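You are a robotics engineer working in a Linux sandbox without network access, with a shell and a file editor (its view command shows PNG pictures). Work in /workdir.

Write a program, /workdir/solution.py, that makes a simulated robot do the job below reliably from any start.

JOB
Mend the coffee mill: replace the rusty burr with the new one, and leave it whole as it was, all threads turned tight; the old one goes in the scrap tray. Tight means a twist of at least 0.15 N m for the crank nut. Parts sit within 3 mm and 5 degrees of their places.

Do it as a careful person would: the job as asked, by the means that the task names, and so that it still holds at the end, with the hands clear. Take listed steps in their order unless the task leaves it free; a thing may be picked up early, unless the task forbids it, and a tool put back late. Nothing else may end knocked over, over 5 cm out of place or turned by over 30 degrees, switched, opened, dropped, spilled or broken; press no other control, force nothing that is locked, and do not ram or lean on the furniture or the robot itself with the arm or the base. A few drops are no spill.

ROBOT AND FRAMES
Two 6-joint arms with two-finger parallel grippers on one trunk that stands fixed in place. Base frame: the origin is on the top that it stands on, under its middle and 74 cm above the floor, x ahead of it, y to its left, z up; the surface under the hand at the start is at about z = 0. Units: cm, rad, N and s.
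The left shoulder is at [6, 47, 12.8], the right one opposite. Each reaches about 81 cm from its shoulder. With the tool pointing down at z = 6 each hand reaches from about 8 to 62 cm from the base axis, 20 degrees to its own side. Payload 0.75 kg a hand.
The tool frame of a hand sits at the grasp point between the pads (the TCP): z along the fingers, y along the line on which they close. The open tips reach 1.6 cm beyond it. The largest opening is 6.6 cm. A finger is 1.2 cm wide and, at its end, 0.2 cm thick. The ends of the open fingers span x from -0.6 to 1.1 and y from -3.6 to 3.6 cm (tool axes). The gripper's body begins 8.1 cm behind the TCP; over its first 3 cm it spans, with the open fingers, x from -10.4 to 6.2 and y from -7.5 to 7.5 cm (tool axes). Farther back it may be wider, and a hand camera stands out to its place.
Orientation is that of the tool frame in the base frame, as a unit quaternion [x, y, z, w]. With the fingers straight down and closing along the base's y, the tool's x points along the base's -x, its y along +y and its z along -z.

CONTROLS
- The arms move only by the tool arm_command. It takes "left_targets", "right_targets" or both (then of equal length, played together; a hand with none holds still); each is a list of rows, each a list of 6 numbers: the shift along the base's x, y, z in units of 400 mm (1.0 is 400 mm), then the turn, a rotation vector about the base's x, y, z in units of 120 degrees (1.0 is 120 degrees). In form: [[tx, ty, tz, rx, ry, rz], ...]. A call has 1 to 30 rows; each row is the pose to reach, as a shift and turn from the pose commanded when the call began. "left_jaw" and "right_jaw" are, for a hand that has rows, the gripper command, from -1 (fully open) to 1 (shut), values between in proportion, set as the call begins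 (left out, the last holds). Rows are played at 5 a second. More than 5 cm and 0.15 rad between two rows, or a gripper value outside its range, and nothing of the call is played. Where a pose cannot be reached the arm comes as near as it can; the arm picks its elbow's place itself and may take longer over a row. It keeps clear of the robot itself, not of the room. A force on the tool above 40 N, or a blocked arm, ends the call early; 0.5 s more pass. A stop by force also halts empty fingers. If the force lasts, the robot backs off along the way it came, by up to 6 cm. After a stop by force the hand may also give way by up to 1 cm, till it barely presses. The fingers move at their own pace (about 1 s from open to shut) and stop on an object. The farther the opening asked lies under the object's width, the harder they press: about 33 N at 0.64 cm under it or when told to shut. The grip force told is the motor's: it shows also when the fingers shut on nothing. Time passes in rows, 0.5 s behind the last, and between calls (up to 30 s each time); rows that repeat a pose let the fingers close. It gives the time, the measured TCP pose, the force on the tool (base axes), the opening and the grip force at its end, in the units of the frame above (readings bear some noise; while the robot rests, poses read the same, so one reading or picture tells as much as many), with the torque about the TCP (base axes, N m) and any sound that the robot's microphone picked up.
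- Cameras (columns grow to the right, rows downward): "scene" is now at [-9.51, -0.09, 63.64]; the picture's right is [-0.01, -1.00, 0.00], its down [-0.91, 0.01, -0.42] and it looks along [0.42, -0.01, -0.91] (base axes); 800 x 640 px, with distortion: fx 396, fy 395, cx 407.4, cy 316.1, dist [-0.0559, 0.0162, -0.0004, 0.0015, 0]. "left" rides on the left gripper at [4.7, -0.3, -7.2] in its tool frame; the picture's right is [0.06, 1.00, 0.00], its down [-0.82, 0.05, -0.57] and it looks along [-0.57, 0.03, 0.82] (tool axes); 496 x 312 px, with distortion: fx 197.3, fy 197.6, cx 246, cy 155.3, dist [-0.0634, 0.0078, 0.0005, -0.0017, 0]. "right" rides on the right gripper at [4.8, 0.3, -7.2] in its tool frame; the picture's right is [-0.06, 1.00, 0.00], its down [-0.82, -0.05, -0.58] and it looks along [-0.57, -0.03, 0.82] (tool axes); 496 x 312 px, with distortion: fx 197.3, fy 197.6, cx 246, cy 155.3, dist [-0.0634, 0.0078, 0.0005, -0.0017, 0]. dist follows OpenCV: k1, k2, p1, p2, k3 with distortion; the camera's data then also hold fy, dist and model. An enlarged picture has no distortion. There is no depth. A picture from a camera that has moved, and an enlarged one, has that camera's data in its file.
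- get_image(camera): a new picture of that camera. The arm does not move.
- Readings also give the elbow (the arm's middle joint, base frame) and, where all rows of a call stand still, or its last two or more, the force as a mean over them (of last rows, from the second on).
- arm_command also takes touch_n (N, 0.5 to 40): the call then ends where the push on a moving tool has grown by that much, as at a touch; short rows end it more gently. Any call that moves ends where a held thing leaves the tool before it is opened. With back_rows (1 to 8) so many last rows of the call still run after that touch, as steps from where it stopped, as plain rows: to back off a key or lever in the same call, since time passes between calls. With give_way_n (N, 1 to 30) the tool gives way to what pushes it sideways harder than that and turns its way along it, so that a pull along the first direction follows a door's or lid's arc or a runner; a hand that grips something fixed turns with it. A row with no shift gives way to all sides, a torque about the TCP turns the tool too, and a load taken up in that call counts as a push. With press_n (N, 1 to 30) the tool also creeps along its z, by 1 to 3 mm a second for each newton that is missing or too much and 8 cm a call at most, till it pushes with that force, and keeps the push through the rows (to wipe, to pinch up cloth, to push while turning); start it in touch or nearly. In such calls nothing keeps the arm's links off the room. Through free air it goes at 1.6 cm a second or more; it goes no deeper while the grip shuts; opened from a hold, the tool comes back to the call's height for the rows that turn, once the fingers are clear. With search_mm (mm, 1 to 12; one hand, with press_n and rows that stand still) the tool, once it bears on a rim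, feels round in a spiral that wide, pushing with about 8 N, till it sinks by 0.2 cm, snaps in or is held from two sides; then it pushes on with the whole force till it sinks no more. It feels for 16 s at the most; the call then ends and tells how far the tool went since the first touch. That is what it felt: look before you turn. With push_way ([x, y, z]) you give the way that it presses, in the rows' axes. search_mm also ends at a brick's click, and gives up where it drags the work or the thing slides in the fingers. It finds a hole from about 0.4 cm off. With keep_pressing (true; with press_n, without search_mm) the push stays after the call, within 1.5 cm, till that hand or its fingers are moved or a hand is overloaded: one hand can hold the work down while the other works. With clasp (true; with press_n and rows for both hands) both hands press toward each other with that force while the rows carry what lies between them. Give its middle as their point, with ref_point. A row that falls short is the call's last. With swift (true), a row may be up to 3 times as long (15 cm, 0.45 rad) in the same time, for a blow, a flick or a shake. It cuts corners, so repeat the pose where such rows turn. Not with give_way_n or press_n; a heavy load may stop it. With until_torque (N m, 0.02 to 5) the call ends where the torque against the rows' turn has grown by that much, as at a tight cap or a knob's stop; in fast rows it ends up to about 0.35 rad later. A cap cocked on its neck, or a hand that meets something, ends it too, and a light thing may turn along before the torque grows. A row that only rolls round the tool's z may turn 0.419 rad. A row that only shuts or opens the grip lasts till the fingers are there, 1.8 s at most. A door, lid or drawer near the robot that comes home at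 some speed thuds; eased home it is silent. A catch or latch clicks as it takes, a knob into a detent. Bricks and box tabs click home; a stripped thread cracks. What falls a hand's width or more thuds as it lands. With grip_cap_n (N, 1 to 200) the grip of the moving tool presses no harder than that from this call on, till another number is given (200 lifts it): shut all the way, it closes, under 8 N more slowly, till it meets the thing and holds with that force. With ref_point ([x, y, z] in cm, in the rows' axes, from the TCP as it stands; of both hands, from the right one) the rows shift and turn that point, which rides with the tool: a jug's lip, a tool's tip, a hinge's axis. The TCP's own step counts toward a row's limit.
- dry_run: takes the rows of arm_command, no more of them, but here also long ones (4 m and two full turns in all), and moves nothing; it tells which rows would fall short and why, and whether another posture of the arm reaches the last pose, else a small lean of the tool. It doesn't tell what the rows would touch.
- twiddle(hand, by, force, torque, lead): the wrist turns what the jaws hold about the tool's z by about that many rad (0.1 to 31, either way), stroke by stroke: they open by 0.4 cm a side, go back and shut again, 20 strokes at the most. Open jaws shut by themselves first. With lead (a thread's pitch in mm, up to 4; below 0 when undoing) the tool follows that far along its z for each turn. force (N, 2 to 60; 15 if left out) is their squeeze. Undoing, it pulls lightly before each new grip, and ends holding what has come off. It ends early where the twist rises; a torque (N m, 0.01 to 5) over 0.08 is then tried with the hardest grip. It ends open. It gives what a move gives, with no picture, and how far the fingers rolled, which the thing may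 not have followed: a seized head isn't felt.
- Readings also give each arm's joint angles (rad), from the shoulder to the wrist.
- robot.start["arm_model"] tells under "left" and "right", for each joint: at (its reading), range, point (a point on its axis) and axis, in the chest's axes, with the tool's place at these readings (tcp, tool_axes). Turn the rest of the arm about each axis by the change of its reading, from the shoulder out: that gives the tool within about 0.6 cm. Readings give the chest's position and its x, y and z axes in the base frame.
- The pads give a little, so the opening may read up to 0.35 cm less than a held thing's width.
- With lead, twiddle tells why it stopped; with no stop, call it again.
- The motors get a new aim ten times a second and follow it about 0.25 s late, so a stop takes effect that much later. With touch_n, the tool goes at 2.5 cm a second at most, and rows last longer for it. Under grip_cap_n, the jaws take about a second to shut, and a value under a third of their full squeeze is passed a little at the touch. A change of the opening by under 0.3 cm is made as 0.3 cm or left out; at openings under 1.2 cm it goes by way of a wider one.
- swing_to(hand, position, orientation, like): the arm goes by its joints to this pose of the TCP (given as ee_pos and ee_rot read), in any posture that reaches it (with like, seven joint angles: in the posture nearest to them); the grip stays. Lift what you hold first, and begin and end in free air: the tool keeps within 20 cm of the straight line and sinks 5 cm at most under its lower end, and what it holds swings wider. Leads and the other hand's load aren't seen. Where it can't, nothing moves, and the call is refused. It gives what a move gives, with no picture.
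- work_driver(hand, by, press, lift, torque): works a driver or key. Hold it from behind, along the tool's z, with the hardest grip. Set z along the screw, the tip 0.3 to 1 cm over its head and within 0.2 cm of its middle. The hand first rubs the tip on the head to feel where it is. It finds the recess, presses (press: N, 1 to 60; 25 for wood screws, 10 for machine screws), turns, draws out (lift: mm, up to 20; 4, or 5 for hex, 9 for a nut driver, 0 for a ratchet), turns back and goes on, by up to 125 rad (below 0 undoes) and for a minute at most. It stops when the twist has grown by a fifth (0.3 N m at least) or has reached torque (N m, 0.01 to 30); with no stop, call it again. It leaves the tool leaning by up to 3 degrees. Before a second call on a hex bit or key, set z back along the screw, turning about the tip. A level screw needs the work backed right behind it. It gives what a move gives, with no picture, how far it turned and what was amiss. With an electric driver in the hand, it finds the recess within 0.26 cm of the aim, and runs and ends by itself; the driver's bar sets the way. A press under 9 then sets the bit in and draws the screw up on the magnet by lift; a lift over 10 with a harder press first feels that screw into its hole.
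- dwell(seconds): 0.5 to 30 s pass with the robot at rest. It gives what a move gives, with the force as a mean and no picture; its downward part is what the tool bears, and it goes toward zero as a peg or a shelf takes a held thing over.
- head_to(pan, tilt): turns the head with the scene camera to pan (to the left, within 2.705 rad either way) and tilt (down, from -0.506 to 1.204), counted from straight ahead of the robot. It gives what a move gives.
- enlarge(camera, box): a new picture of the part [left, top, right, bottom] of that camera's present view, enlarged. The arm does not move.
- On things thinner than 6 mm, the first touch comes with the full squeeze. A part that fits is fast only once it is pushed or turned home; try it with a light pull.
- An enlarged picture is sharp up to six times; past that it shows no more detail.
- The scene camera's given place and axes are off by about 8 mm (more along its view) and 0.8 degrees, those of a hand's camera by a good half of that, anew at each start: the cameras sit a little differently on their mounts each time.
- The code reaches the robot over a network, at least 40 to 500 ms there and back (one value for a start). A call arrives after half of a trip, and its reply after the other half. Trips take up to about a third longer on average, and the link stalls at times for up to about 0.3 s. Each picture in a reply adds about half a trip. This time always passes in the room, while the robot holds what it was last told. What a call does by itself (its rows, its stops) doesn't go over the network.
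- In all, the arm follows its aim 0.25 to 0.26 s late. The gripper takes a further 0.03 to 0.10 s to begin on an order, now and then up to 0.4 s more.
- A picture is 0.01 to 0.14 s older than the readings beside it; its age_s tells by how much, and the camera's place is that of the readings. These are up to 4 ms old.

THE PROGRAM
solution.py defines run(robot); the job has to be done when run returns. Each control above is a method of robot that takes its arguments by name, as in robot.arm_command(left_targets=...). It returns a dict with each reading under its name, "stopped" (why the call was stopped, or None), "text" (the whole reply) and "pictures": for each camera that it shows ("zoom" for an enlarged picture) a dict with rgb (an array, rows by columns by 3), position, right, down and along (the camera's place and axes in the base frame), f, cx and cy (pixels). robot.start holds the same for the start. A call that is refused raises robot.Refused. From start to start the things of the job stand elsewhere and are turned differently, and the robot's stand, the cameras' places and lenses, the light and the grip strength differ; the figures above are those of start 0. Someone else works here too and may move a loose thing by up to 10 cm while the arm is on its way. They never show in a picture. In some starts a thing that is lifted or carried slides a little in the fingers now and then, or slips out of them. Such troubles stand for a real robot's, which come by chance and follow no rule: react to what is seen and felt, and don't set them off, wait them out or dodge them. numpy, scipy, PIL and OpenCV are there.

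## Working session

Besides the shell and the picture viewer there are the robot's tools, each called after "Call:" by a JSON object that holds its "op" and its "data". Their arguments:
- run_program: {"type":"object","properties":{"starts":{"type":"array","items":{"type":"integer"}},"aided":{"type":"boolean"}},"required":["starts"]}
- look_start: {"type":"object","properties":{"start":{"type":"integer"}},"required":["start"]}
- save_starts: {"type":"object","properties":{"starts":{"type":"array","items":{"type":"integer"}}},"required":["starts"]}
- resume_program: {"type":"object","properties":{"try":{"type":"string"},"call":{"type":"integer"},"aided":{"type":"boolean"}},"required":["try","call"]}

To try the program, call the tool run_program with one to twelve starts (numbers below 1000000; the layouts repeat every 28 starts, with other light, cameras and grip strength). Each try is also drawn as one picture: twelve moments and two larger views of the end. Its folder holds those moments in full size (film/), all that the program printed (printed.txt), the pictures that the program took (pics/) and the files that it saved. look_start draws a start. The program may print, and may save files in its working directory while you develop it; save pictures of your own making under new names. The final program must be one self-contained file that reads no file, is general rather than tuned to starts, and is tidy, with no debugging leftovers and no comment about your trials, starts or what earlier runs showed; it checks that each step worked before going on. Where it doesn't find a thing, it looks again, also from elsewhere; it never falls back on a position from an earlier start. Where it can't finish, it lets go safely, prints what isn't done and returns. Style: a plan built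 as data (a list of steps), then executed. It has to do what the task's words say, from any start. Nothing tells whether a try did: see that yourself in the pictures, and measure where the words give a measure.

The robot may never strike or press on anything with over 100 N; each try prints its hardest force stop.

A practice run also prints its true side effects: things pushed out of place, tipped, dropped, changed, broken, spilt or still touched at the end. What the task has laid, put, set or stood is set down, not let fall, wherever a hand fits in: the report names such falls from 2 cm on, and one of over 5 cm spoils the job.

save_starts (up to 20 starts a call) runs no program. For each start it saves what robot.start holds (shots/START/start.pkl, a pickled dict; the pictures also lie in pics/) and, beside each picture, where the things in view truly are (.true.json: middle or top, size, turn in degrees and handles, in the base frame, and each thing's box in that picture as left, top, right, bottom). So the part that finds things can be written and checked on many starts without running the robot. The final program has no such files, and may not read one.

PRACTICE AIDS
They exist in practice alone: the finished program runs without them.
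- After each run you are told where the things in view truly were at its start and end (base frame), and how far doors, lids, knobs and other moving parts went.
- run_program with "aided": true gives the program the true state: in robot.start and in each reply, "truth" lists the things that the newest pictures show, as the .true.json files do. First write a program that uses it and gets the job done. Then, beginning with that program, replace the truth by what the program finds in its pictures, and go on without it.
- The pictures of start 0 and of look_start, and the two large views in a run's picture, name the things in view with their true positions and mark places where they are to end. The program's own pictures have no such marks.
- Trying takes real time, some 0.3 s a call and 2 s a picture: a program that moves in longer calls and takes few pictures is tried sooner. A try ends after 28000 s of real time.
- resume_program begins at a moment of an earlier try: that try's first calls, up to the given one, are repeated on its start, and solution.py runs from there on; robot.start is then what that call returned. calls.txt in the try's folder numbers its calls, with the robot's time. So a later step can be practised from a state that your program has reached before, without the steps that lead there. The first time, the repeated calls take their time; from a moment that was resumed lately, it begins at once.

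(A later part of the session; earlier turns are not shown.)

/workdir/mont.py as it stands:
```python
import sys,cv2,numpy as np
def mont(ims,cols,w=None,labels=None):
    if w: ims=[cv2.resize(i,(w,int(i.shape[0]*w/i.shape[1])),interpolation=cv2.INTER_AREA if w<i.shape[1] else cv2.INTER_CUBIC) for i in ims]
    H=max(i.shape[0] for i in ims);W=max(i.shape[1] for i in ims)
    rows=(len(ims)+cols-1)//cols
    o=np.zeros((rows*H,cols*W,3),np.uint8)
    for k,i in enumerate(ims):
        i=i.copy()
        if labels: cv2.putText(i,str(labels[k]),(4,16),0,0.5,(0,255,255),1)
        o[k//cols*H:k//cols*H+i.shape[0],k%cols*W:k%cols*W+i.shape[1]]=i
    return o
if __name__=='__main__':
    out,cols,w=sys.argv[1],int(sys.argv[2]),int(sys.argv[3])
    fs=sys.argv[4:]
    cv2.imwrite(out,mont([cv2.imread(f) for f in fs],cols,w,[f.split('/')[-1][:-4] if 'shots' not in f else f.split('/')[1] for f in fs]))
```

```bash
cd /workdir && cat models.py && cat dev1.py && cat dbg.py pm.py && cat layouts.txt
```

```text
# ---------------------------------------------------------------- shapes (cm)

PLATE_Z = 7.3
SPINDLE_Z = 17.1
DOWN = rigid(turn=(0, np.pi, 0))
GEO = dict(w=6.0, rb=.15, z0=6.6, wb=6.6, zb=.8, r=4.38, zl=12.2, zt=12.9, rr=.08)


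def finger_curves(tool, opening):
    """The outline of the two finger ends; tool is the tool frame in the camera's frame."""
    edges = (((0.918, 0.272, 1.367), (1.4, 1.281, -1.0), 25),
             ((-1.736, 0.452, -3.0), (-0.093, -0.003, 1.533), 30),
             ((0.053, -0.002, 1.535), (0.736, 0.005, 1.543), 8))
    curves = []
    for a, b, count in edges:
        a, b = np.add(a, (0, opening / 2, 0)), np.add(b, (0, opening / 2, 0))
        curves += [line("dark", tool, a, b, count), line("dark", tool, b * (1, -1, 1), a * (1, -1, 1), count)]
    return curves


def mill_curves(mill, hopper, G=GEO):
    """The outline of the mill's two plates against the work top, and of the hopper's rim."""
    eye, bevel, curves = inv(mill)[:3, 3], G['rb'], []
    for half, low, high, other_z, other_half in ((G['w'], G['z0'], PLATE_Z, 0.3, G['wb'] + .15), (G['wb'], 0, G['zb'], 7.0, G['w'] + .15)):
        for quarter in range(4):
            side = mill @ rigid(turn=(0, 0, quarter * np.pi / 2))
            z = low + bevel if inv(side)[0, 3] > half else high - bevel
            edge = line("teal", side, (half - bevel, half - 0.3, z), (half - bevel, 0.3 - half, z), 50, swell=bevel)
            sight = carry(inv(mill), edge.points) - eye
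            sight = sight[:, :2] / sight[:, 2:]
            edge.seen = np.abs(eye[:2] + sight * (other_z - eye[2])).max(axis=1) > other_half
            if hopper:
                edge.seen &= np.linalg.norm(eye[:2] + sight * (12.6 - eye[2]), axis=1) > 4.55
            curves.append(edge)
    if hopper:
        curves += [circle("brass", mill, G['r'] - G['rr'], G['zt'] - G['rr'], 100, -1, swell=G['rr']),
                   circle("brass", mill, G['r'] - G['rr'], G['zl'] + G['rr'], 100, 1, swell=G['rr'])]
    return curves


def nudged(pose, x, pivot=(0, 0, 0)):
    """The pose, shifted by x[:3] and turned by x[3:6] about a pivot, all in its own frame."""
    return pose @ rigid(np.add(pivot, x[:3]), x[3:6]) @ rigid(np.negative(pivot))


def fit_mill(shot, guess, hopper, rough=False):
    """The mill's pose in the camera's frame, and the fit."""
    if rough:
        tries = []
        for yaw in (-0.1, -0.05, 0, 0.05, 0.1):
            turned = guess @ rigid(turn=(0, 0, yaw))
            shift, score = best_shift(shot, mill_curves(turned, hopper), shot.f * 0.16, shot.f * 0.01)
            sight = unit(carry(turned, (0, 0, 8)))
            tries.append((score, rigid(turn=np.cross(sight, unit(shot.ray(shot.project(sight) + shift)))) @ turned))
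        guess = max(tries, key=lambda t: t[0])[1]
    spread = [1.0] * 3 + [0.1] * 3 if rough else [0.3] * 3 + [0.001] * 3
    fit = Fit(lambda x: [(shot, c) for c in mill_curves(nudged(guess, x, (0, 0, 12)), hopper)], spread,
              reaches=(14, 10, 8, 5, 4, 3, 2, 2) if rough else (8, 5, 4, 3, 2, 2))
    return nudged(guess, fit.x, (0, 0, 12)), fit


def fit_mount(shots, given):
    """The true pose of a hand's camera in its tool frame, from [(shot, opening), ...] of the fingers."""
    def mount(x):
        return rigid(x[:3]) @ given @ rigid(turn=x[3:])

    shot, opening = shots[0]
    shift, _ = best_shift(shot, finger_curves(inv(given), opening), shot.f * 0.14, shot.f * 0.007)
    start = np.r_[-given[:3, :2] @ shift * 9 / shot.f, 0, 0, 0]
    fit = Fit(lambda x: [(s, c) for s, gap in shots for c in finger_curves(inv(mount(x)), gap)],
              [0.4] * 3 + [0.006] * 3, start, reaches=(14, 10, 8, 5, 3, 2, 2))
    return mount(fit.x), fit


import pickle, time
np.set_printoptions(precision=2,suppress=True,linewidth=170)
LOG=[]
def log(*a):
    with open('log.txt','a') as f: print(*a,file=f)
def tru(r,name):
    for t in r['truth']:
        if t['name']==name and 'centre' in t: return t
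def upright(p,yaw=0): return rigid(p,(0,0,np.radians(yaw)))@DOWN
def diff(a,b): return np.r_[a[:3,3]-b[:3,3],np.degrees(turn_of(a@inv(b)))]
class Arm:
    def __init__(s,robot,name,start=None):
        s.robot,s.name=robot,name;s.side=1 if name=='left' else -1
        s.note(robot.start);s.aim=s.read.copy();s.skew=np.eye(4);s.bias=np.zeros(6)
        if name in robot.start['pictures']:
            shot=Shot(robot.start['pictures'][name]);s.given=inv(s.read)@shot.pose
            s.mount,f=fit_mount([(shot,s.opening)],s.given)
    def note(s,r):
        s.last=r;s.read=rigid(r[s.name+'_ee_pos'],Rotation.from_quat(r[s.name+'_ee_rot']).as_rotvec());s.opening=r[s.name+'_opening'];s.force=np.array(r[s.name+'_wrist_force'])
        return r
    @property
    def pose(s): return s.skew@s.read
    def say(s,t,ref=None):
        r=s.last;log(f"{t} {s.name[0]} t={r['time_s']} p={s.pose[:3,3]} "+(f"err={diff(s.pose,ref)}" if ref is not None else f"lag={diff(s.read,s.aim)}")+f" F={s.force} T={np.array(r[s.name+'_torque'])} o={s.opening} g={r[s.name+'_gripper_force']} {r['stopped'] or ''}")
    def play(s,legs,opening=None,hold=0,**k):
        """legs: [(aim, cm per row)]"""
        path=[];at=s.aim
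        for to,pace in legs:
            d=to[:3,3]-at[:3,3];w=turn_of(to@inv(at));n=int(max(1,np.ceil(np.linalg.norm(d)/pace-1e-6),np.ceil(np.linalg.norm(w)/0.12)))
            for i in range(1,n+1):
                p=rigid(turn=w*i/n)@at;p[:3,3]=at[:3,3]+d*i/n;path.append(p)
            at=to
        path+=[at]*hold
        if opening is not None:k[s.name+'_jaw']=float(np.clip(1-opening/3.3,-1,1))
        while path:
            part,path=path[:30],path[30:]
            rows=[np.r_[(p[:3,3]-s.aim[:3,3])/40,turn_of(p@inv(s.aim))/np.radians(120)].tolist() for p in part]
            r=s.note(s.robot.arm_command(**{s.name+'_targets':rows},**k));s.aim=part[-1]
            if r['stopped']: s.aim=s.read.copy();break
        return r
    def aim_for(s,pose):
        a=inv(s.skew)@pose;b=rigid(turn=s.bias[3:])@a;b[:3,3]=a[:3,3]+s.bias[:3];return b
    def go(s,pose,pace=3,**k): return s.play([(s.aim_for(pose),pace)],**k)
    def learn(s,pose):
        s.bias+=np.r_[pose[:3,3]-s.pose[:3,3],turn_of(pose@inv(s.pose))]
    def come(s,pose,rise=2.0,hold=1):
        radial=unit((pose[:3,3]-[6,47*s.side,0])*[1,1,0]);across=np.cross([0,0,1],radial)
        back=rigid(turn=0.03*radial+[0,0,-0.03])@pose;back[:3,3]=pose[:3,3]+[0,0,rise]+1.2*across
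        s.play([(s.aim_for(back),3),(s.aim_for(back),3),(s.aim_for(rigid([0,0,rise*.7])@pose),.7),(s.aim_for(pose),.3)],hold=hold)
    def wait(s,t): return s.note(s.robot.dwell(seconds=t))
    def look(s,box=(110,0,386,174),tag='',cam=None):
        r=s.robot.enlarge(camera=cam or s.name,box=list(box));p=dict(r['pictures']['zoom']);shot=Shot(p)
        if cam is None: s.read=shot.pose@inv(s.given)
        p.update(tag=tag,hand=s.name,cam=cam or s.name,truth=r.get('truth'),opening=s.opening,mount=s.mount,given=s.given,skew=s.skew,aim=s.aim,bias=s.bias.copy(),t=s.last['time_s']);LOG.append(p)
        pickle.dump(p,open(f'p{len(LOG):03d}.pkl','wb'))
        return shot
    def sight(s,mill,hopper,rough=False,tag='',**k):
        shot=s.look(tag=tag,**k);T,f=fit_mill(shot,inv(s.pose@s.mount)@mill,hopper,rough)
        old=s.pose;s.skew=mill@inv(T)@inv(s.mount)@inv(s.read);log('  sight',tag,'change',diff(s.pose,old),'share %.2f'%f.share)
        return shot
def show(A,names,tag='',box=(110,0,386,174)):
    A.look(box,tag=tag)
    for t in LOG[-1]['truth'] or []:
        if any(n in t['name'] for n in names) and 'centre' in t: log('   TRUTH',t['name'],t['centre'],t['size'],'yaw',t['yaw'],'tilt',t['tilt'],t['foot_top_z'])
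def setup(robot):
    m=np.array(tru(robot.start,'coffee mill')['centre'])*[1,1,0];mill=rigid(m)
    R=Arm(robot,'right');L=Arm(robot,'left')
    A,B=(L,R) if m[1]>1 else (R,L)
    B.go(upright(m+[8,32*B.side,28]));A.go(upright(m+[-3,0,25]))
    A.wait(1);A.sight(mill,True,True)
    A.go(upright(m+[-3.5,0,22]));A.wait(1);A.sight(mill,True,True)
    return m,mill,A,B
def above(A,P,n=2):
    for i in range(n):
        A.come(P);A.learn(P)
    A.come(P);A.say('above',P)
def txt(r): return [l for l in r['text'].split('\n') if not l.startswith(('left_','right_','chest','head','time_s'))]
def roll(A,deg,rise=0,pace=.3,hold=1,**k):
    """turn about the tool's own axis, anticlockwise from above"""
    n=int(np.ceil(abs(np.radians(deg))/pace));ax=-A.aim[:3,2]
    rows=[np.r_[0,0,rise/40*i/n,ax*deg/120*i/n].tolist() for i in range(1,n+1)];rows+=rows[-1:]*hold
    r=A.note(A.robot.arm_command(**{A.name+'_targets':rows},**k))
    A.aim=rigid([0,0,rise])@A.aim@rigid(turn=(0,0,-np.radians(deg)))
    if r['stopped']:A.aim=A.read.copy()
    return r
def grip(A,o,hold=3,**k): return A.play([(A.aim,1)],opening=o,hold=hold,**k)
import cv2,numpy as np,pickle
from mont import mont
from scipy.spatial.transform import Rotation
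np.set_printoptions(precision=2,suppress=True,linewidth=170)
def draw(shot,fit=None,pairs=None,k=2,gain=170,crop=None):
    im=np.clip(shot.rgb*shot.top*(gain/shot.top[1]),0,255).astype(np.uint8)[...,::-1]
    im=cv2.resize(im,None,fx=k,fy=k,interpolation=cv2.INTER_CUBIC)
    i=0
    allp=[]
    for s,c in (fit.pairs if fit else pairs or []):
        n=len(c.points)
        if s is shot:
            uv=c.pixels(s)[0]
            for j in range(n):
                if not c.seen[j] or not np.all(np.abs(uv[j])<5000): continue
                col=(255,0,255) if fit is None else ((0,255,0) if fit.hits[i+j]>0.4 else (0,0,255))
                cv2.circle(im,tuple(np.int32(((uv[j]+.5)*k-.5)*8)),8,col,-1,cv2.LINE_AA,3)
                allp.append(uv[j])
        i+=n
    if crop:
        c=np.mean(allp,axis=0) if not hasattr(crop,'__len__') else np.array(crop[:2]); r=crop if not hasattr(crop,'__len__') else crop[2]
        im=cv2.getRectSubPix(im,(int(2*r*k),int(2*r*k)),(float(round(c[0]*k)),float(round(c[1]*k))))
    return im
def tool(read,h):
    T=np.eye(4);T[:3,:3]=Rotation.from_quat(read[h+'_ee_rot']).as_matrix();T[:3,3]=read[h+'_ee_pos'];return T
def save(ims,cols,labels=None,w=None): cv2.imwrite('/workdir/v/a.png',mont(ims,cols,w,labels))
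def bundle(items,mdl,G,free,SP,X,its=4,reach0=(8,5,3,2),gs=0.3,verbose=True):
    """items: list; mdl(item,x,G)->pairs ; G dict of geometry"""
    from core import Fit
    G=dict(G);n=len(SP);m=len(free);SP=np.array(SP,float)
    for it in range(its):
        F=[Fit(lambda x:mdl(S,x,G),SP,x0,reaches=reach0 if it<2 else (3,2)) for S,x0 in zip(items,X)]
        X=[f.x for f in F];H=np.eye(m)/gs**2;b=np.zeros(m);g=np.array([G[k] for k in free])
        for S,f in zip(items,F):
            nrm=np.concatenate([c.pixels(s)[1] for s,c in f.pairs]);tr=np.concatenate([np.full(len(c.points),c.weight) for s,c in f.pairs])
            def r(z): return np.sum((np.concatenate([c.pixels(s)[0] for s,c in mdl(S,z[:n],{**G,**dict(zip(free,z[n:]))})])-f.target)*nrm,1)
            z=np.r_[f.x,g];r0=r(z);J=np.column_stack([(r(z+1e-4*e)-r0)/1e-4 for e in np.eye(n+m)])
            w=tr*f.worth/(1+(r0/(2 if it<2 else .8))**2)**2/.5
            A=J.T@(w[:,None]*J);c=-J.T@(w*r0);A[:n,:n]+=np.diag(SP**-2.);c[:n]-=f.x/SP**2
            K=A[n:,:n]@np.linalg.inv(A[:n,:n]);H+=A[n:,n:]-K@A[:n,n:];b+=c[n:]-K@c[:n]
        if it<its-1:G.update(zip(free,g+np.linalg.solve(H,b)))
    if verbose: print({k:(round(float(G[k]),3),round(float(e),3)) for k,e in zip(free,np.sqrt(np.diag(np.linalg.inv(H))))},'share',np.mean([f.share for f in F]).round(2),'rms',np.mean([np.sqrt(np.average(f.miss**2,weights=f.hits+1e-9)) for f in F]).round(2))
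    return G,F
def tru(p,name):
    for t in p['truth'] or []:
        if t['name']==name and 'centre' in t: return t
import sys,pickle,glob,cv2
from mont import mont
run=sorted(glob.glob(f'runs/{sys.argv[1]}*'))[-1];fs=sorted(glob.glob(run+'/p[0-9]*.pkl'))
idx=eval(sys.argv[2]) if len(sys.argv)>2 else range(1,len(fs)+1)
P=[(i,pickle.load(open(f'{run}/p{i:03d}.pkl','rb'))) for i in idx if i<=len(fs)]
w=int(sys.argv[4]) if len(sys.argv)>4 else 496
cv2.imwrite('v/a.png',mont([p['rgb'][...,::-1] for i,p in P],int(sys.argv[3]) if len(sys.argv)>3 else 4,w,[f"{i} {p['tag']}" for i,p in P]))
0 [-0.014, 1.138] [-9.51 -0.09 63.64] 396.0 197.3 (312, 496, 3)
     coffee mill [14.5, -5.0, 8.6] [13.2, 13.2, 17.1] 90.0 0 [0.0, 17.1]
     new burr [22.8, -38.3, 1.9] [3.8, 3.8, 3.0] 80.0 0 [0.4, 3.4]
     bean hopper [14.5, -5.0, 10.1] [8.8, 8.8, 5.6] 90.0 0 [7.3, 12.9]
     setting ring [14.5, -5.0, 14.0] [3.8, 3.8, 1.0] 90.0 0 [13.5, 14.5]
     mill crank [14.5, -2.8, 16.0] [6.9, 2.4, 3.1] 90.0 0 [14.5, 17.6]
     crank nut [14.5, -5.0, 16.7] [2.6, 2.6, 1.7] 90.0 0 [15.9, 17.6]
     rusty burr [14.5, -5.0, 8.8] [3.8, 3.8, 3.0] 90.0 0 [7.3, 10.3]
     scrap tray [25.3, 27.7, 1.3] [13.0, 13.0, 2.6] 75.0 0 [0.0, 2.6]
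     spares tray [25.5, -38.5, 0.8] [13.0, 13.0, 1.6] 99.0 0 [0.0, 1.6]
1 [-0.209, 0.995] [-8.6  -1.56 64.64] 328.7 197.3 (312, 496, 3)
     coffee mill [14.5, -5.0, 8.6] [13.2, 13.2, 17.1] 90.0 0 [0.0, 17.1]
     new burr [20.1, -49.4, 1.5] [3.8, 3.8, 3.0] -177.0 0 [0.0, 3.0]
     bean hopper [14.5, -5.0, 10.1] [8.8, 8.8, 5.6] 90.0 0 [7.3, 12.9]
     setting ring [14.5, -5.0, 14.0] [3.8, 3.8, 1.0] 90.0 0 [13.5, 14.5]
     mill crank [14.5, -2.8, 16.0] [6.9, 2.4, 3.1] 90.0 0 [14.5, 17.6]
     crank nut [14.5, -5.0, 16.7] [2.6, 2.6, 1.7] 90.0 0 [15.9, 17.6]
     rusty burr [14.5, -5.0, 8.8] [3.8, 3.8, 3.0] 90.0 0 [7.3, 10.3]
     scrap tray [30.0, 26.9, 1.3] [13.0, 13.0, 2.6] 94.0 0 [0.0, 2.6]
     spares tray [20.7, -34.4, 0.8] [13.0, 13.0, 1.6] 109.0 0 [0.0, 1.6]
2 [0.302, 1.051] [-9.16  2.13 64.22] 378.0 197.3 (312, 496, 3)
     coffee mill [19.5, 5.0, 8.6] [13.2, 13.2, 17.1] 90.0 0 [0.0, 17.1]
     new burr [37.1, -25.0, 1.9] [3.8, 3.8, 3.0] 11.0 0 [0.4, 3.4]
     bean hopper [19.5, 5.0, 10.1] [8.8, 8.8, 5.6] 90.0 0 [7.3, 12.9]
     setting ring [19.5, 5.0, 14.0] [3.8, 3.8, 1.0] 90.0 0 [13.5, 14.5]
     mill crank [19.5, 7.2, 16.0] [6.9, 2.4, 3.1] 90.0 0 [14.5, 17.6]
     crank nut [19.5, 5.0, 16.7] [2.6, 2.6, 1.7] 90.0 0 [15.9, 17.6]
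     rusty burr [19.5, 5.0, 8.8] [3.8, 3.8, 3.0] 90.0 0 [7.3, 10.3]
     scrap tray [23.8, 38.8, 1.3] [13.0, 13.0, 2.6] 126.0 0 [0.0, 2.6]
     spares tray [33.5, -22.4, 0.8] [13.0, 13.0, 1.6] 87.0 0 [0.0, 1.6]
3 [0.227, 1.098] [-9.38  1.54 63.89] 379.4 197.3 (312, 496, 3)
     coffee mill [19.5, 5.0, 8.6] [13.2, 13.2, 17.1] 90.0 0 [0.0, 17.1]
     new burr [36.1, -28.7, 1.5] [3.8, 3.8, 3.0] 145.0 0 [0.0, 3.0]
     bean hopper [19.5, 5.0, 10.1] [8.8, 8.8, 5.6] 90.0 0 [7.3, 12.9]
     setting ring [19.5, 5.0, 14.0] [3.8, 3.8, 1.0] 90.0 0 [13.5, 14.5]
     mill crank [19.5, 7.2, 16.0] [6.9, 2.4, 3.1] 90.0 0 [14.5, 17.6]
     crank nut [19.5, 5.0, 16.7] [2.6, 2.6, 1.7] 90.0 0 [15.9, 17.6]
     rusty burr [19.5, 5.0, 8.8] [3.8, 3.8, 3.0] 90.0 0 [7.3, 10.3]
     scrap tray [23.4, 38.1, 1.3] [13.0, 13.0, 2.6] 84.0 0 [0.0, 2.6]
     spares tray [20.8, -26.8, 0.8] [13.0, 13.0, 1.6] 74.0 0 [0.0, 1.6]
4 [-0.01, 1.023] [-8.63 -0.08 64.43] 449.7 197.3 (312, 496, 3)
< truncated lines 257-281 >
....8, 16.0] [6.9, 2.4, 3.1] 90.0 0 [14.5, 17.6]
     crank nut [14.5, -5.0, 16.7] [2.6, 2.6, 1.7] 90.0 0 [15.9, 17.6]
     rusty burr [14.5, -5.0, 8.8] [3.8, 3.8, 3.0] 90.0 0 [7.3, 10.3]
     scrap tray [15.3, 25.5, 1.3] [13.0, 13.0, 2.6] 86.0 0 [0.0, 2.6]
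     spares tray [26.9, -37.0, 0.8] [13.0, 13.0, 1.6] 116.0 0 [0.0, 1.6]
7 [0.161, 1.066] [-9.05  1.12 64.11] 426.4 197.3 (312, 496, 3)
     coffee mill [19.5, 5.0, 8.6] [13.2, 13.2, 17.1] 90.0 0 [0.0, 17.1]
     new burr [27.2, -31.0, 1.9] [3.8, 3.8, 3.0] -1.0 0 [0.4, 3.4]
     bean hopper [19.5, 5.0, 10.1] [8.8, 8.8, 5.6] 90.0 0 [7.3, 12.9]
     setting ring [19.5, 5.0, 14.0] [3.8, 3.8, 1.0] 90.0 0 [13.5, 14.5]
     mill crank [19.5, 7.2, 16.0] [6.9, 2.4, 3.1] 90.0 0 [14.5, 17.6]
     crank nut [19.5, 5.0, 16.7] [2.6, 2.6, 1.7] 90.0 0 [15.9, 17.6]
     rusty burr [19.5, 5.0, 8.8] [3.8, 3.8, 3.0] 90.0 0 [7.3, 10.3]
     scrap tray [18.9, 33.6, 1.3] [13.0, 13.0, 2.6] 118.0 0 [0.0, 2.6]
     spares tray [30.2, -28.0, 0.8] [13.0, 13.0, 1.6] 88.0 0 [0.0, 1.6]
8 [-0.007, 1.145] [-9.580e+00 -4.000e-02  6.357e+01] 399.4 197.3 (312, 496, 3)
     coffee mill [19.5, 0.0, 8.6] [13.2, 13.2, 17.1] 90.0 0 [0.0, 17.1]
     new burr [35.3, -37.5, 1.5] [3.8, 3.8, 3.0] -159.0 0 [0.0, 3.0]
     bean hopper [19.5, 0.0, 10.1] [8.8, 8.8, 5.6] 90.0 0 [7.3, 12.9]
     setting ring [19.5, 0.0, 14.0] [3.8, 3.8, 1.0] 90.0 0 [13.5, 14.5]
     mill crank [19.5, 2.2, 16.0] [6.9, 2.4, 3.1] 90.0 0 [14.5, 17.6]
     crank nut [19.5, 0.0, 16.7] [2.6, 2.6, 1.7] 90.0 0 [15.9, 17.6]
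     rusty burr [19.5, 0.0, 8.8] [3.8, 3.8, 3.0] 90.0 0 [7.3, 10.3]
     scrap tray [33.1, 29.5, 1.3] [13.0, 13.0, 2.6] 81.0 0 [0.0, 2.6]
     spares tray [21.3, -30.2, 0.8] [13.0, 13.0, 1.6] 84.0 0 [0.0, 1.6]
9 [0.084, 1.201] [-10.05   0.5   63.24] 347.0 197.3 (312, 496, 3)
     coffee mill [14.5, 5.0, 8.6] [13.2, 13.2, 17.1] 90.0 0 [0.0, 17.1]
     new burr [17.2, -35.6, 1.5] [3.8, 3.8, 3.0] 176.0 0 [0.0, 3.0]
     bean hopper [14.5, 5.0, 10.1] [8.8, 8.8, 5.6] 90.0 0 [7.3, 12.9]
     setting ring [14.5, 5.0, 14.0] [3.8, 3.8, 1.0] 90.0 0 [13.5, 14.5]
     mill crank [14.5, 7.2, 16.0] [6.9, 2.4, 3.1] 90.0 0 [14.5, 17.6]
     crank nut [14.5, 5.0, 16.7] [2.6, 2.6, 1.7] 90.0 0 [15.9, 17.6]
     rusty burr [14.5, 5.0, 8.8] [3.8, 3.8, 3.0] 90.0 0 [7.3, 10.3]
     scrap tray [25.8, 35.6, 1.3] [13.0, 13.0, 2.6] 81.0 0 [0.0, 2.6]
     spares tray [19.9, -24.8, 0.8] [13.0, 13.0, 1.6] 81.0 0 [0.0, 1.6]
10 [-0.119, 1.201] [-10.07  -0.71  63.24] 326.4 197.3 (312, 496, 3)
     coffee mill [14.5, 0.0, 8.6] [13.2, 13.2, 17.1] 90.0 0 [0.0, 17.1]
     new burr [21.8, -28.6, 1.9] [3.8, 3.8, 3.0] -88.0 0 [0.4, 3.4]
     bean hopper [14.5, 0.0, 10.1] [8.8, 8.8, 5.6] 90.0 0 [7.3, 12.9]
     setting ring [14.5, 0.0, 14.0] [3.8, 3.8, 1.0] 90.0 0 [13.5, 14.5]
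     mill crank [14.5, 2.2, 16.0] [6.9, 2.4, 3.1] 90.0 0 [14.5, 17.6]
     crank nut [14.5, 0.0, 16.7] [2.6, 2.6, 1.7] 90.0 0 [15.9, 17.6]
     rusty burr [14.5, 0.0, 8.8] [3.8, 3.8, 3.0] 90.0 0 [7.3, 10.3]
     scrap tray [19.5, 29.4, 1.3] [13.0, 13.0, 2.6] 78.0 0 [0.0, 2.6]
     spares tray [17.6, -29.3, 0.8] [13.0, 13.0, 1.6] 106.0 0 [0.0, 1.6]
11 [-0.056, 1.101] [-9.24 -0.38 63.87] 410.4 197.3 (312, 496, 3)
     coffee mill [19.5, 0.0, 8.6] [13.2, 13.2, 17.1] 90.0 0 [0.0, 17.1]
     new burr [22.3, -41.5, 1.5] [3.8, 3.8, 3.0] -150.0 0 [0.0, 3.0]
     bean hopper [19.5, 0.0, 10.1] [8.8, 8.8, 5.6] 90.0 0 [7.3, 12.9]
     setting ring [19.5, 0.0, 14.0] [3.8, 3.8, 1.0] 90.0 0 [13.5, 14.5]
     mill crank [19.5, 2.2, 16.0] [6.9, 2.4, 3.1] 90.0 0 [14.5, 17.6]
     crank nut [19.5, 0.0, 16.7] [2.6, 2.6, 1.7] 90.0 0 [15.9, 17.6]
     rusty burr [19.5, 0.0, 8.8] [3.8, 3.8, 3.0] 90.0 0 [7.3, 10.3]
     scrap tray [33.2, 30.6, 1.3] [13.0, 13.0, 2.6] 91.0 0 [0.0, 2.6]
     spares tray [22.9, -32.2, 0.8] [13.0, 13.0, 1.6] 64.0 0 [0.0, 1.6]
12 [0.255, 0.988] [-8.63  1.92 64.69] 335.9 197.3 (312, 496, 3)
     coffee mill [14.5, 5.0, 8.6] [13.2, 13.2, 17.1] 90.0 0 [0.0, 17.1]
     new burr [30.2, -19.6, 1.5] [3.8, 3.8, 3.0] 62.0 0 [0.0, 3.0]
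     bean hopper [14.5, 5.0, 10.1] [8.8, 8.8, 5.6] 90.0 0 [7.3, 12.9]
     setting ring [14.5, 5.0, 14.0] [3.8, 3.8, 1.0] 90.0 0 [13.5, 14.5]
     mill crank [14.5, 7.2, 16.0] [6.9, 2.4, 3.1] 90.0 0 [14.5, 17.6]
     crank nut [14.5, 5.0, 16.7] [2.6, 2.6, 1.7] 90.0 0 [15.9, 17.6]
     rusty burr [14.5, 5.0, 8.8] [3.8, 3.8, 3.0] 90.0 0 [7.3, 10.3]
     scrap tray [25.0, 39.4, 1.3] [13.0, 13.0, 2.6] 124.0 0 [0.0, 2.6]
     spares tray [14.6, -29.4, 0.8] [13.0, 13.0, 1.6] 92.0 0 [0.0, 1.6]
13 [0.374, 1.197] [-10.41   2.19  63.26] 403.6 197.3 (312, 496, 3)
     coffee mill [14.5, 5.0, 8.6] [13.2, 13.2, 17.1] 90.0 0 [0.0, 17.1]
     new burr [34.0, -21.2, 1.5] [3.8, 3.8, 3.0] -8.0 0 [0.0, 3.0]
     bean hopper [14.5, 5.0, 10.1] [8.8, 8.8, 5.6] 90.0 0 [7.3, 12.9]
     setting ring [14.5, 5.0, 14.0] [3.8, 3.8, 1.0] 90.0 0 [13.5, 14.5]
     mill crank [14.5, 7.2, 16.0] [6.9, 2.4, 3.1] 90.0 0 [14.5, 17.6]
     crank nut [14.5, 5.0, 16.7] [2.6, 2.6, 1.7] 90.0 0 [15.9, 17.6]
     rusty burr [14.5, 5.0, 8.8] [3.8, 3.8, 3.0] 90.0 0 [7.3, 10.3]
     scrap tray [25.0, 39.5, 1.3] [13.0, 13.0, 2.6] 66.0 0 [0.0, 2.6]
     spares tray [14.0, -26.3, 0.8] [13.0, 13.0, 1.6] 91.0 0 [0.0, 1.6]
14 [-0.07, 1.194] [-9.99 -0.41 63.27] 345.7 197.3 (312, 496, 3)
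     coffee mill [14.5, 0.0, 8.6] [13.2, 13.2, 17.1] 90.0 0 [0.0, 17.1]
     new burr [22.8, -31.7, 1.9] [3.8, 3.8, 3.0] -110.0 0 [0.4, 3.4]
     bean hopper [14.5, 0.0, 10.1] [8.8, 8.8, 5.6] 90.0 0 [7.3, 12.9]
     setting ring [14.5, 0.0, 14.0] [3.8, 3.8, 1.0] 90.0 0 [13.5, 14.5]
     mill crank [14.5, 2.2, 16.0] [6.9, 2.4, 3.1] 90.0 0 [14.5, 17.6]
     crank nut [14.5, 0.0, 16.7] [2.6, 2.6, 1.7] 90.0 0 [15.9, 17.6]
     rusty burr [14.5, 0.0, 8.8] [3.8, 3.8, 3.0] 90.0 0 [7.3, 10.3]
     scrap tray [25.0, 31.3, 1.3] [13.0, 13.0, 2.6] 86.0 0 [0.0, 2.6]
     spares tray [18.8, -29.1, 0.8] [13.0, 13.0, 1.6] 115.0 0 [0.0, 1.6]
15 [0.113, 1.201] [-10.07   0.68  63.24] 410.3 197.3 (312, 496, 3)
     coffee mill [14.5, 0.0, 8.6] [13.2, 13.2, 17.1] 90.0 0 [0.0, 17.1]
     new burr [14.2, -33.5, 1.9] [3.8, 3.8, 3.0] -18.0 0 [0.4, 3.4]
     bean hopper [14.5, 0.0, 10.1] [8.8, 8.8, 5.6] 90.0 0 [7.3, 12.9]
     setting ring [14.5, 0.0, 14.0] [3.8, 3.8, 1.0] 90.0 0 [13.5, 14.5]
     mill crank [14.5, 2.2, 16.0] [6.9, 2.4, 3.1] 90.0 0 [14.5, 17.6]
     crank nut [14.5, 0.0, 16.7] [2.6, 2.6, 1.7] 90.0 0 [15.9, 17.6]
     rusty burr [14.5, 0.0, 8.8] [3.8, 3.8, 3.0] 90.0 0 [7.3, 10.3]
     scrap tray [24.2, 33.9, 1.3] [13.0, 13.0, 2.6] 66.0 0 [0.0, 2.6]
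     spares tray [18.0, -32.0, 0.8] [13.0, 13.0, 1.6] 64.0 0 [0.0, 1.6]
16 [-0.096, 0.963] [-8.24 -0.75 64.88] 339.9 197.3 (312, 496, 3)
     coffee mill [14.5, 5.0, 8.6] [13.2, 13.2, 17.1] 90.0 0 [0.0, 17.1]
     new burr [24.8, -29.0, 1.9] [3.8, 3.8, 3.0] -71.0 0 [0.4, 3.4]
     bean hopper [14.5, 5.0, 10.1] [8.8, 8.8, 5.6] 90.0 0 [7.3, 12.9]
     setting ring [14.5, 5.0, 14.0] [3.8, 3.8, 1.0] 90.0 0 [13.5, 14.5]
     mill crank [14.5, 7.2, 16.0] [6.9, 2.4, 3.1] 90.0 0 [14.5, 17.6]
     crank nut [14.5, 5.0, 16.7] [2.6, 2.6, 1.7] 90.0 0 [15.9, 17.6]
     rusty burr [14.5, 5.0, 8.8] [3.8, 3.8, 3.0] 90.0 0 [7.3, 10.3]
     scrap tray [28.0, 34.4, 1.3] [13.0, 13.0, 2.6] 91.0 0 [0.0, 2.6]
     spares tray [20.5, -29.0, 0.8] [13.0, 13.0, 1.6] 120.0 0 [0.0, 1.6]
17 [0.157, 1.056] [-8.97  1.11 64.19] 370.0 197.3 (312, 496, 3)
     coffee mill [19.5, 0.0, 8.6] [13.2, 13.2, 17.1] 90.0 0 [0.0, 17.1]
     new burr [29.6, -30.9, 1.9] [3.8, 3.8, 3.0] 174.0 0 [0.4, 3.4]
     bean hopper [19.5, 0.0, 10.1] [8.8, 8.8, 5.6] 90.0 0 [7.3, 12.9]
     setting ring [19.5, 0.0, 14.0] [3.8, 3.8, 1.0] 90.0 0 [13.5, 14.5]
     mill crank [19.5, 2.2, 16.0] [6.9, 2.4, 3.1] 90.0 0 [14.5, 17.6]
     crank nut [19.5, 0.0, 16.7] [2.6, 2.6, 1.7] 90.0 0 [15.9, 17.6]
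     rusty burr [19.5, 0.0, 8.8] [3.8, 3.8, 3.0] 90.0 0 [7.3, 10.3]
     scrap tray [26.6, 29.1, 1.3] [13.0, 13.0, 2.6] 115.0 0 [0.0, 2.6]
     spares tray [25.0, -33.8, 0.8] [13.0, 13.0, 1.6] 82.0 0 [0.0, 1.6]
18 [0.267, 1.189] [-10.15   1.6   63.31] 336.4 197.3 (312, 496, 3)
     coffee mill [24.5, 5.0, 8.6] [13.2, 13.2, 17.1] 90.0 0 [0.0, 17.1]
     new burr [31.0, -26.4, 1.9] [3.8, 3.8, 3.0] 32.0 0 [0.4, 3.4]
     bean hopper [24.5, 5.0, 10.1] [8.8, 8.8, 5.6] 90.0 0 [7.3, 12.9]
     setting ring [24.5, 5.0, 14.0] [3.8, 3.8, 1.0] 90.0 0 [13.5, 14.5]
     mill crank [24.5, 7.2, 16.0] [6.9, 2.4, 3.1] 90.0 0 [14.5, 17.6]
     crank nut [24.5, 5.0, 16.7] [2.6, 2.6, 1.7] 90.0 0 [15.9, 17.6]
     rusty burr [24.5, 5.0, 8.8] [3.8, 3.8, 3.0] 90.0 0 [7.3, 10.3]
     scrap tray [24.3, 36.3, 1.3] [13.0, 13.0, 2.6] 73.0 0 [0.0, 2.6]
     spares tray [28.1, -29.5, 0.8] [13.0, 13.0, 1.6] 128.0 0 [0.0, 1.6]
19 [0.178, 1.182] [-9.97  1.09 63.35] 350.4 197.3 (312, 496, 3)
     coffee mill [14.5, 5.0, 8.6] [13.2, 13.2, 17.1] 90.0 0 [0.0, 17.1]
     new burr [15.9, -27.7, 1.9] [3.8, 3.8, 3.0] 169.0 0 [0.4, 3.4]
     bean hopper [14.5, 5.0, 10.1] [8.8, 8.8, 5.6] 90.0 0 [7.3, 12.9]
     setting ring [14.5, 5.0, 14.0] [3.8, 3.8, 1.0] 90.0 0 [13.5, 14.5]
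     mill crank [14.5, 7.2, 16.0] [6.9, 2.4, 3.1] 90.0 0 [14.5, 17.6]
     crank nut [14.5, 5.0, 16.7] [2.6, 2.6, 1.7] 90.0 0 [15.9, 17.6]
     rusty burr [14.5, 5.0, 8.8] [3.8, 3.8, 3.0] 90.0 0 [7.3, 10.3]
     scrap tray [26.4, 34.5, 1.3] [13.0, 13.0, 2.6] 112.0 0 [0.0, 2.6]
     spares tray [15.2, -24.9, 0.8] [13.0, 13.0, 1.6] 94.0 0 [0.0, 1.6]
20 [0.145, 1.087] [-9.19  1.   63.97] 326.8 197.3 (312, 496, 3)
     coffee mill [19.5, 0.0, 8.6] [13.2, 13.2, 17.1] 90.0 0 [0.0, 17.1]
     new burr [33.2, -25.1, 1.5] [3.8, 3.8, 3.0] 124.0 0 [0.0, 3.0]
     bean hopper [19.5, 0.0, 10.1] [8.8, 8.8, 5.6] 90.0 0 [7.3, 12.9]
     setting ring [19.5, 0.0, 14.0] [3.8, 3.8, 1.0] 90.0 0 [13.5, 14.5]
     mill crank [19.5, 2.2, 16.0] [6.9, 2.4, 3.1] 90.0 0 [14.5, 17.6]
     crank nut [19.5, 0.0, 16.7] [2.6, 2.6, 1.7] 90.0 0 [15.9, 17.6]
     rusty burr [19.5, 0.0, 8.8] [3.8, 3.8, 3.0] 90.0 0 [7.3, 10.3]
     scrap tray [25.2, 30.9, 1.3] [13.0, 13.0, 2.6] 92.0 0 [0.0, 2.6]
     spares tray [21.3, -31.1, 0.8] [13.0, 13.0, 1.6] 105.0 0 [0.0, 1.6]
21 [0.117, 0.942] [-8.12  0.92 65.04] 442.7 197.3 (312, 496, 3)
     coffee mill [19.5, 5.0, 8.6] [13.2, 13.2, 17.1] 90.0 0 [0.0, 17.1]
     new burr [26.7, -20.6, 1.9] [3.8, 3.8, 3.0] -50.0 0 [0.4, 3.4]
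     bean hopper [19.5, 5.0, 10.1] [8.8, 8.8, 5.6] 90.0 0 [7.3, 12.9]
     setting ring [19.5, 5.0, 14.0] [3.8, 3.8, 1.0] 90.0 0 [13.5, 14.5]
     mill crank [19.5, 7.2, 16.0] [6.9, 2.4, 3.1] 90.0 0 [14.5, 17.6]
     crank nut [19.5, 5.0, 16.7] [2.6, 2.6, 1.7] 90.0 0 [15.9, 17.6]
     rusty burr [19.5, 5.0, 8.8] [3.8, 3.8, 3.0] 90.0 0 [7.3, 10.3]
     scrap tray [28.0, 34.1, 1.3] [13.0, 13.0, 2.6] 124.0 0 [0.0, 2.6]
     spares tray [23.7, -22.9, 0.8] [13.0, 13.0, 1.6] 99.0 0 [0.0, 1.6]
22 [0.19, 1.162] [-9.83  1.19 63.46] 431.1 197.3 (312, 496, 3)
     coffee mill [14.5, 5.0, 8.6] [13.2, 13.2, 17.1] 90.0 0 [0.0, 17.1]
     new burr [18.6, -26.5, 1.9] [3.8, 3.8, 3.0] -119.0 0 [0.4, 3.4]
     bean hopper [14.5, 5.0, 10.1] [8.8, 8.8, 5.6] 90.0 0 [7.3, 12.9]
     setting ring [14.5, 5.0, 14.0] [3.8, 3.8, 1.0] 90.0 0 [13.5, 14.5]
     mill crank [14.5, 7.2, 16.0] [6.9, 2.4, 3.1] 90.0 0 [14.5, 17.6]
     crank nut [14.5, 5.0, 16.7] [2.6, 2.6, 1.7] 90.0 0 [15.9, 17.6]
     rusty burr [14.5, 5.0, 8.8] [3.8, 3.8, 3.0] 90.0 0 [7.3, 10.3]
     scrap tray [21.7, 31.8, 1.3] [13.0, 13.0, 2.6] 98.0 0 [0.0, 2.6]
     spares tray [16.3, -24.2, 0.8] [13.0, 13.0, 1.6] 94.0 0 [0.0, 1.6]
23 [0.04, 1.148] [-9.6   0.26 63.57] 355.2 197.3 (312, 496, 3)
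     coffee mill [14.5, -5.0, 8.6] [13.2, 13.2, 17.1] 90.0 0 [0.0, 17.1]
     new burr [26.3, -37.0, 1.9] [3.8, 3.8, 3.0] 141.0 0 [0.4, 3.4]
     bean hopper [14.5, -5.0, 10.1] [8.8, 8.8, 5.6] 90.0 0 [7.3, 12.9]
     setting ring [14.5, -5.0, 14.0] [3.8, 3.8, 1.0] 90.0 0 [13.5, 14.5]
     mill crank [14.5, -2.8, 16.0] [6.9, 2.4, 3.1] 90.0 0 [14.5, 17.6]
     crank nut [14.5, -5.0, 16.7] [2.6, 2.6, 1.7] 90.0 0 [15.9, 17.6]
     rusty burr [14.5, -5.0, 8.8] [3.8, 3.8, 3.0] 90.0 0 [7.3, 10.3]
     scrap tray [15.4, 29.7, 1.3] [13.0, 13.0, 2.6] 66.0 0 [0.0, 2.6]
     spares tray [28.0, -39.1, 0.8] [13.0, 13.0, 1.6] 120.0 0 [0.0, 1.6]
24 [-0.009, 1.101] [-9.230e+00 -5.000e-02  6.387e+01] 377.4 197.3 (312, 496, 3)
     coffee mill [14.5, -5.0, 8.6] [13.2, 13.2, 17.1] 90.0 0 [0.0, 17.1]
     new burr [24.9, -35.8, 1.9] [3.8, 3.8, 3.0] -132.0 0 [0.4, 3.4]
     bean hopper [14.5, -5.0, 10.1] [8.8, 8.8, 5.6] 90.0 0 [7.3, 12.9]
     setting ring [14.5, -5.0, 14.0] [3.8, 3.8, 1.0] 90.0 0 [13.5, 14.5]
     mill crank [14.5, -2.8, 16.0] [6.9, 2.4, 3.1] 90.0 0 [14.5, 17.6]
     crank nut [14.5, -5.0, 16.7] [2.6, 2.6, 1.7] 90.0 0 [15.9, 17.6]
     rusty burr [14.5, -5.0, 8.8] [3.8, 3.8, 3.0] 90.0 0 [7.3, 10.3]
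     spares tray [27.3, -34.6, 0.8] [13.0, 13.0, 1.6] 91.0 0 [0.0, 1.6]
     scrap tray [16.6, 23.4, 1.3] [13.0, 13.0, 2.6] 104.0 0 [0.0, 2.6]
25 [0.017, 1.08] [-9.06  0.12 64.02] 344.1 197.3 (312, 496, 3)
     coffee mill [14.5, -5.0, 8.6] [13.2, 13.2, 17.1] 90.0 0 [0.0, 17.1]
     new burr [18.4, -32.6, 1.9] [3.8, 3.8, 3.0] -175.0 0 [0.4, 3.4]
     bean hopper [14.5, -5.0, 10.1] [8.8, 8.8, 5.6] 90.0 0 [7.3, 12.9]
     setting ring [14.5, -5.0, 14.0] [3.8, 3.8, 1.0] 90.0 0 [13.5, 14.5]
     mill crank [14.5, -2.8, 16.0] [6.9, 2.4, 3.1] 90.0 0 [14.5, 17.6]
     crank nut [14.5, -5.0, 16.7] [2.6, 2.6, 1.7] 90.0 0 [15.9, 17.6]
     rusty burr [14.5, -5.0, 8.8] [3.8, 3.8, 3.0] 90.0 0 [7.3, 10.3]
     scrap tray [17.9, 27.6, 1.3] [13.0, 13.0, 2.6] 69.0 0 [0.0, 2.6]
     spares tray [22.5, -32.2, 0.8] [13.0, 13.0, 1.6] 88.0 0 [0.0, 1.6]
26 [0.065, 1.028] [-8.69  0.47 64.38] 424.5 197.3 (312, 496, 3)
     coffee mill [19.5, 0.0, 8.6] [13.2, 13.2, 17.1] 90.0 0 [0.0, 17.1]
     new burr [24.1, -33.4, 1.9] [3.8, 3.8, 3.0] 78.0 0 [0.4, 3.4]
     bean hopper [19.5, 0.0, 10.1] [8.8, 8.8, 5.6] 90.0 0 [7.3, 12.9]
     setting ring [19.5, 0.0, 14.0] [3.8, 3.8, 1.0] 90.0 0 [13.5, 14.5]
     mill crank [19.5, 2.2, 16.0] [6.9, 2.4, 3.1] 90.0 0 [14.5, 17.6]
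     crank nut [19.5, 0.0, 16.7] [2.6, 2.6, 1.7] 90.0 0 [15.9, 17.6]
     rusty burr [19.5, 0.0, 8.8] [3.8, 3.8, 3.0] 90.0 0 [7.3, 10.3]
     scrap tray [31.6, 33.6, 1.3] [13.0, 13.0, 2.6] 63.0 0 [0.0, 2.6]
     spares tray [22.4, -30.2, 0.8] [13.0, 13.0, 1.6] 82.0 0 [0.0, 1.6]
27 [-0.082, 0.998] [-8.48 -0.62 64.6 ] 351.6 197.3 (312, 496, 3)
     coffee mill [19.5, 0.0, 8.6] [13.2, 13.2, 17.1] 90.0 0 [0.0, 17.1]
     new burr [35.2, -42.1, 1.5] [3.8, 3.8, 3.0] -63.0 0 [0.0, 3.0]
     bean hopper [19.5, 0.0, 10.1] [8.8, 8.8, 5.6] 90.0 0 [7.3, 12.9]
     setting ring [19.5, 0.0, 14.0] [3.8, 3.8, 1.0] 90.0 0 [13.5, 14.5]
     mill crank [19.5, 2.2, 16.0] [6.9, 2.4, 3.1] 90.0 0 [14.5, 17.6]
     crank nut [19.5, 0.0, 16.7] [2.6, 2.6, 1.7] 90.0 0 [15.9, 17.6]
     rusty burr [19.5, 0.0, 8.8] [3.8, 3.8, 3.0] 90.0 0 [7.3, 10.3]
     scrap tray [20.4, 31.5, 1.3] [13.0, 13.0, 2.6] 94.0 0 [0.0, 2.6]
     spares tray [26.7, -30.7, 0.8] [13.0, 13.0, 1.6] 94.0 0 [0.0, 1.6]
```

View /workdir/start0/pics/000_scene.png

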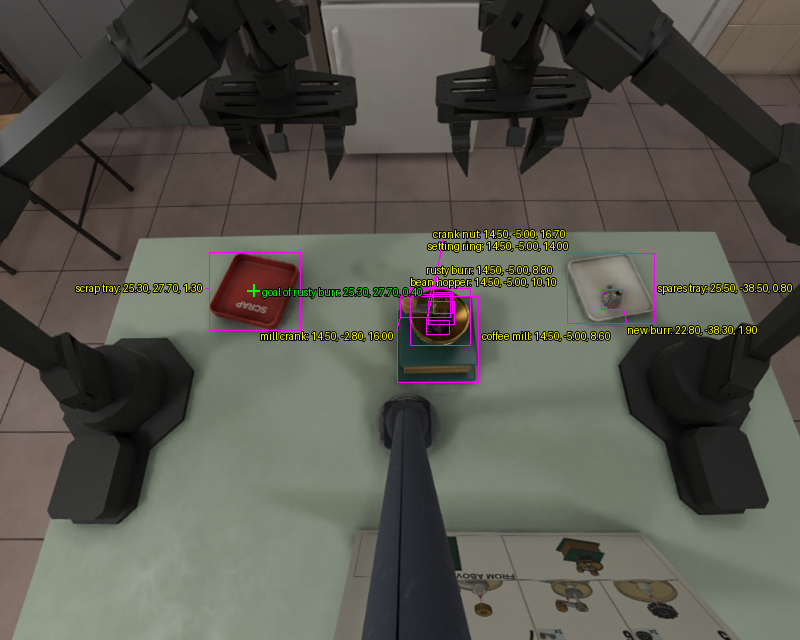

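```bash
cd /workdir && ls runs runs/011_start0 pics v | head -100; tail -n +1 solution.py | tail -50; cat mont.py
```

```text
pics:

runs:
002_start1
004_start0
005_start0
006_start0
007_start0
007_start2
007_start5
008_start0
008_start2
008_start5
009_start0
009_start2
010_start0
011_start0

runs/011_start0:
calls.txt
film
film.png
log.txt
p001.pkl
p002.pkl
p003.pkl
p004.pkl
p005.pkl
p006.pkl
p007.pkl
p008.pkl
p009.pkl
p010.pkl
p011.pkl
p012.pkl
p013.pkl
p014.pkl
p015.pkl
p016.pkl
p017.pkl
p018.pkl
p019.pkl
p020.pkl
p021.pkl
p022.pkl
p023.pkl
p024.pkl
p025.pkl
p026.pkl
p027.pkl
p028.pkl
p029.pkl
p030.pkl
p031.pkl
p032.pkl
p033.pkl
p034.pkl
p035.pkl
p036.pkl
pics
printed.txt
solution.py

v:
a.png
    def look(s,box=(110,0,386,174),tag='',cam=None):
        r=s.robot.enlarge(camera=cam or s.name,box=list(box));p=dict(r['pictures']['zoom']);shot=Shot(p)
        if cam is None: s.read=shot.pose@inv(s.given)
        p.update(tag=tag,hand=s.name,cam=cam or s.name,truth=r.get('truth'),opening=s.opening,mount=s.mount,given=s.given,skew=s.skew,aim=s.aim,bias=s.bias.copy(),t=s.last['time_s']);LOG.append(p)
        pickle.dump(p,open(f'p{len(LOG):03d}.pkl','wb'))
        return shot
    def sight(s,mill,hopper,rough=False,tag='',**k):
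        shot=s.look(tag=tag,**k);T,f=fit_mill(shot,inv(s.pose@s.mount)@mill,hopper,rough)
        old=s.pose;s.skew=mill@inv(T)@inv(s.mount)@inv(s.read);log('  sight',tag,'change',diff(s.pose,old),'share %.2f'%f.share)
        return shot
def show(A,names,tag='',box=(110,0,386,174)):
    A.look(box,tag=tag)
    for t in LOG[-1]['truth'] or []:
        if any(n in t['name'] for n in names) and 'centre' in t: log('   TRUTH',t['name'],t['centre'],t['size'],'yaw',t['yaw'],'tilt',t['tilt'],t['foot_top_z'])
def setup(robot):
    m=np.array(tru(robot.start,'coffee mill')['centre'])*[1,1,0];mill=rigid(m)
    R=Arm(robot,'right');L=Arm(robot,'left')
    A,B=(L,R) if m[1]>1 else (R,L)
    B.go(upright(m+[8,32*B.side,28]));A.go(upright(m+[-3,0,25]))
    A.wait(1);A.sight(mill,True,True)
    A.go(upright(m+[-3.5,0,22]));A.wait(1);A.sight(mill,True,True)
    return m,mill,A,B
def above(A,P,n=2):
    for i in range(n):
        A.come(P);A.learn(P)
    A.come(P);A.say('above',P)
def txt(r): return [l for l in r['text'].split('\n') if not l.startswith(('left_','right_','chest','head','time_s'))]
def roll(A,deg,rise=0,pace=.3,hold=1,**k):
    """turn about the tool's own axis, anticlockwise from above"""
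    n=int(np.ceil(abs(np.radians(deg))/pace));ax=-A.aim[:3,2]
    rows=[np.r_[0,0,rise/40*i/n,ax*deg/120*i/n].tolist() for i in range(1,n+1)];rows+=rows[-1:]*hold
    r=A.note(A.robot.arm_command(**{A.name+'_targets':rows},**k))
    A.aim=rigid([0,0,rise])@A.aim@rigid(turn=(0,0,-np.radians(deg)))
    if r['stopped']:A.aim=A.read.copy()
    return r
def grip(A,o,hold=3,**k): return A.play([(A.aim,1)],opening=o,hold=hold,**k)
def run(robot):
    m,mill,A,B=setup(robot)
    A.go(upright(m+[0,0,22]),opening=3.6);A.wait(1);A.sight(mill,True)
    for y in (-60,30,120,180):
        A.go(upright(m+[0,0,23],y));A.wait(1);A.sight(mill,True,True,tag=f'yaw{y}')
    A.go(upright(m+[0,0,22],60));A.go(upright(m+[0,0,22]));A.wait(1);A.sight(mill,True)
    above(A,upright(m+[0,0,20],-60))
    P=upright(m+[0,0,17.9],-60);A.go(P,.3);A.say('at',P)
    for i in range(14):
        grip(A,0,grip_cap_n=25);A.say('grip',P)
        r=roll(A,240,.1);A.say('turn',P);log(txt(r))
        show(A,['nut'],'tw')
        grip(A,3.6);roll(A,-240,0,.4);A.say('back',P)
        show(A,['nut'],'tw')
import sys,cv2,numpy as np
def mont(ims,cols,w=None,labels=None):
    if w: ims=[cv2.resize(i,(w,int(i.shape[0]*w/i.shape[1])),interpolation=cv2.INTER_AREA if w<i.shape[1] else cv2.INTER_CUBIC) for i in ims]
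    H=max(i.shape[0] for i in ims);W=max(i.shape[1] for i in ims)
    rows=(len(ims)+cols-1)//cols
    o=np.zeros((rows*H,cols*W,3),np.uint8)
    for k,i in enumerate(ims):
        i=i.copy()
        if labels: cv2.putText(i,str(labels[k]),(4,16),0,0.5,(0,255,255),1)
        o[k//cols*H:k//cols*H+i.shape[0],k%cols*W:k%cols*W+i.shape[1]]=i
    return o
if __name__=='__main__':
    out,cols,w=sys.argv[1],int(sys.argv[2]),int(sys.argv[3])
    fs=sys.argv[4:]
    cv2.imwrite(out,mont([cv2.imread(f) for f in fs],cols,w,[f.split('/')[-1][:-4] if 'shots' not in f else f.split('/')[1] for f in fs]))
```

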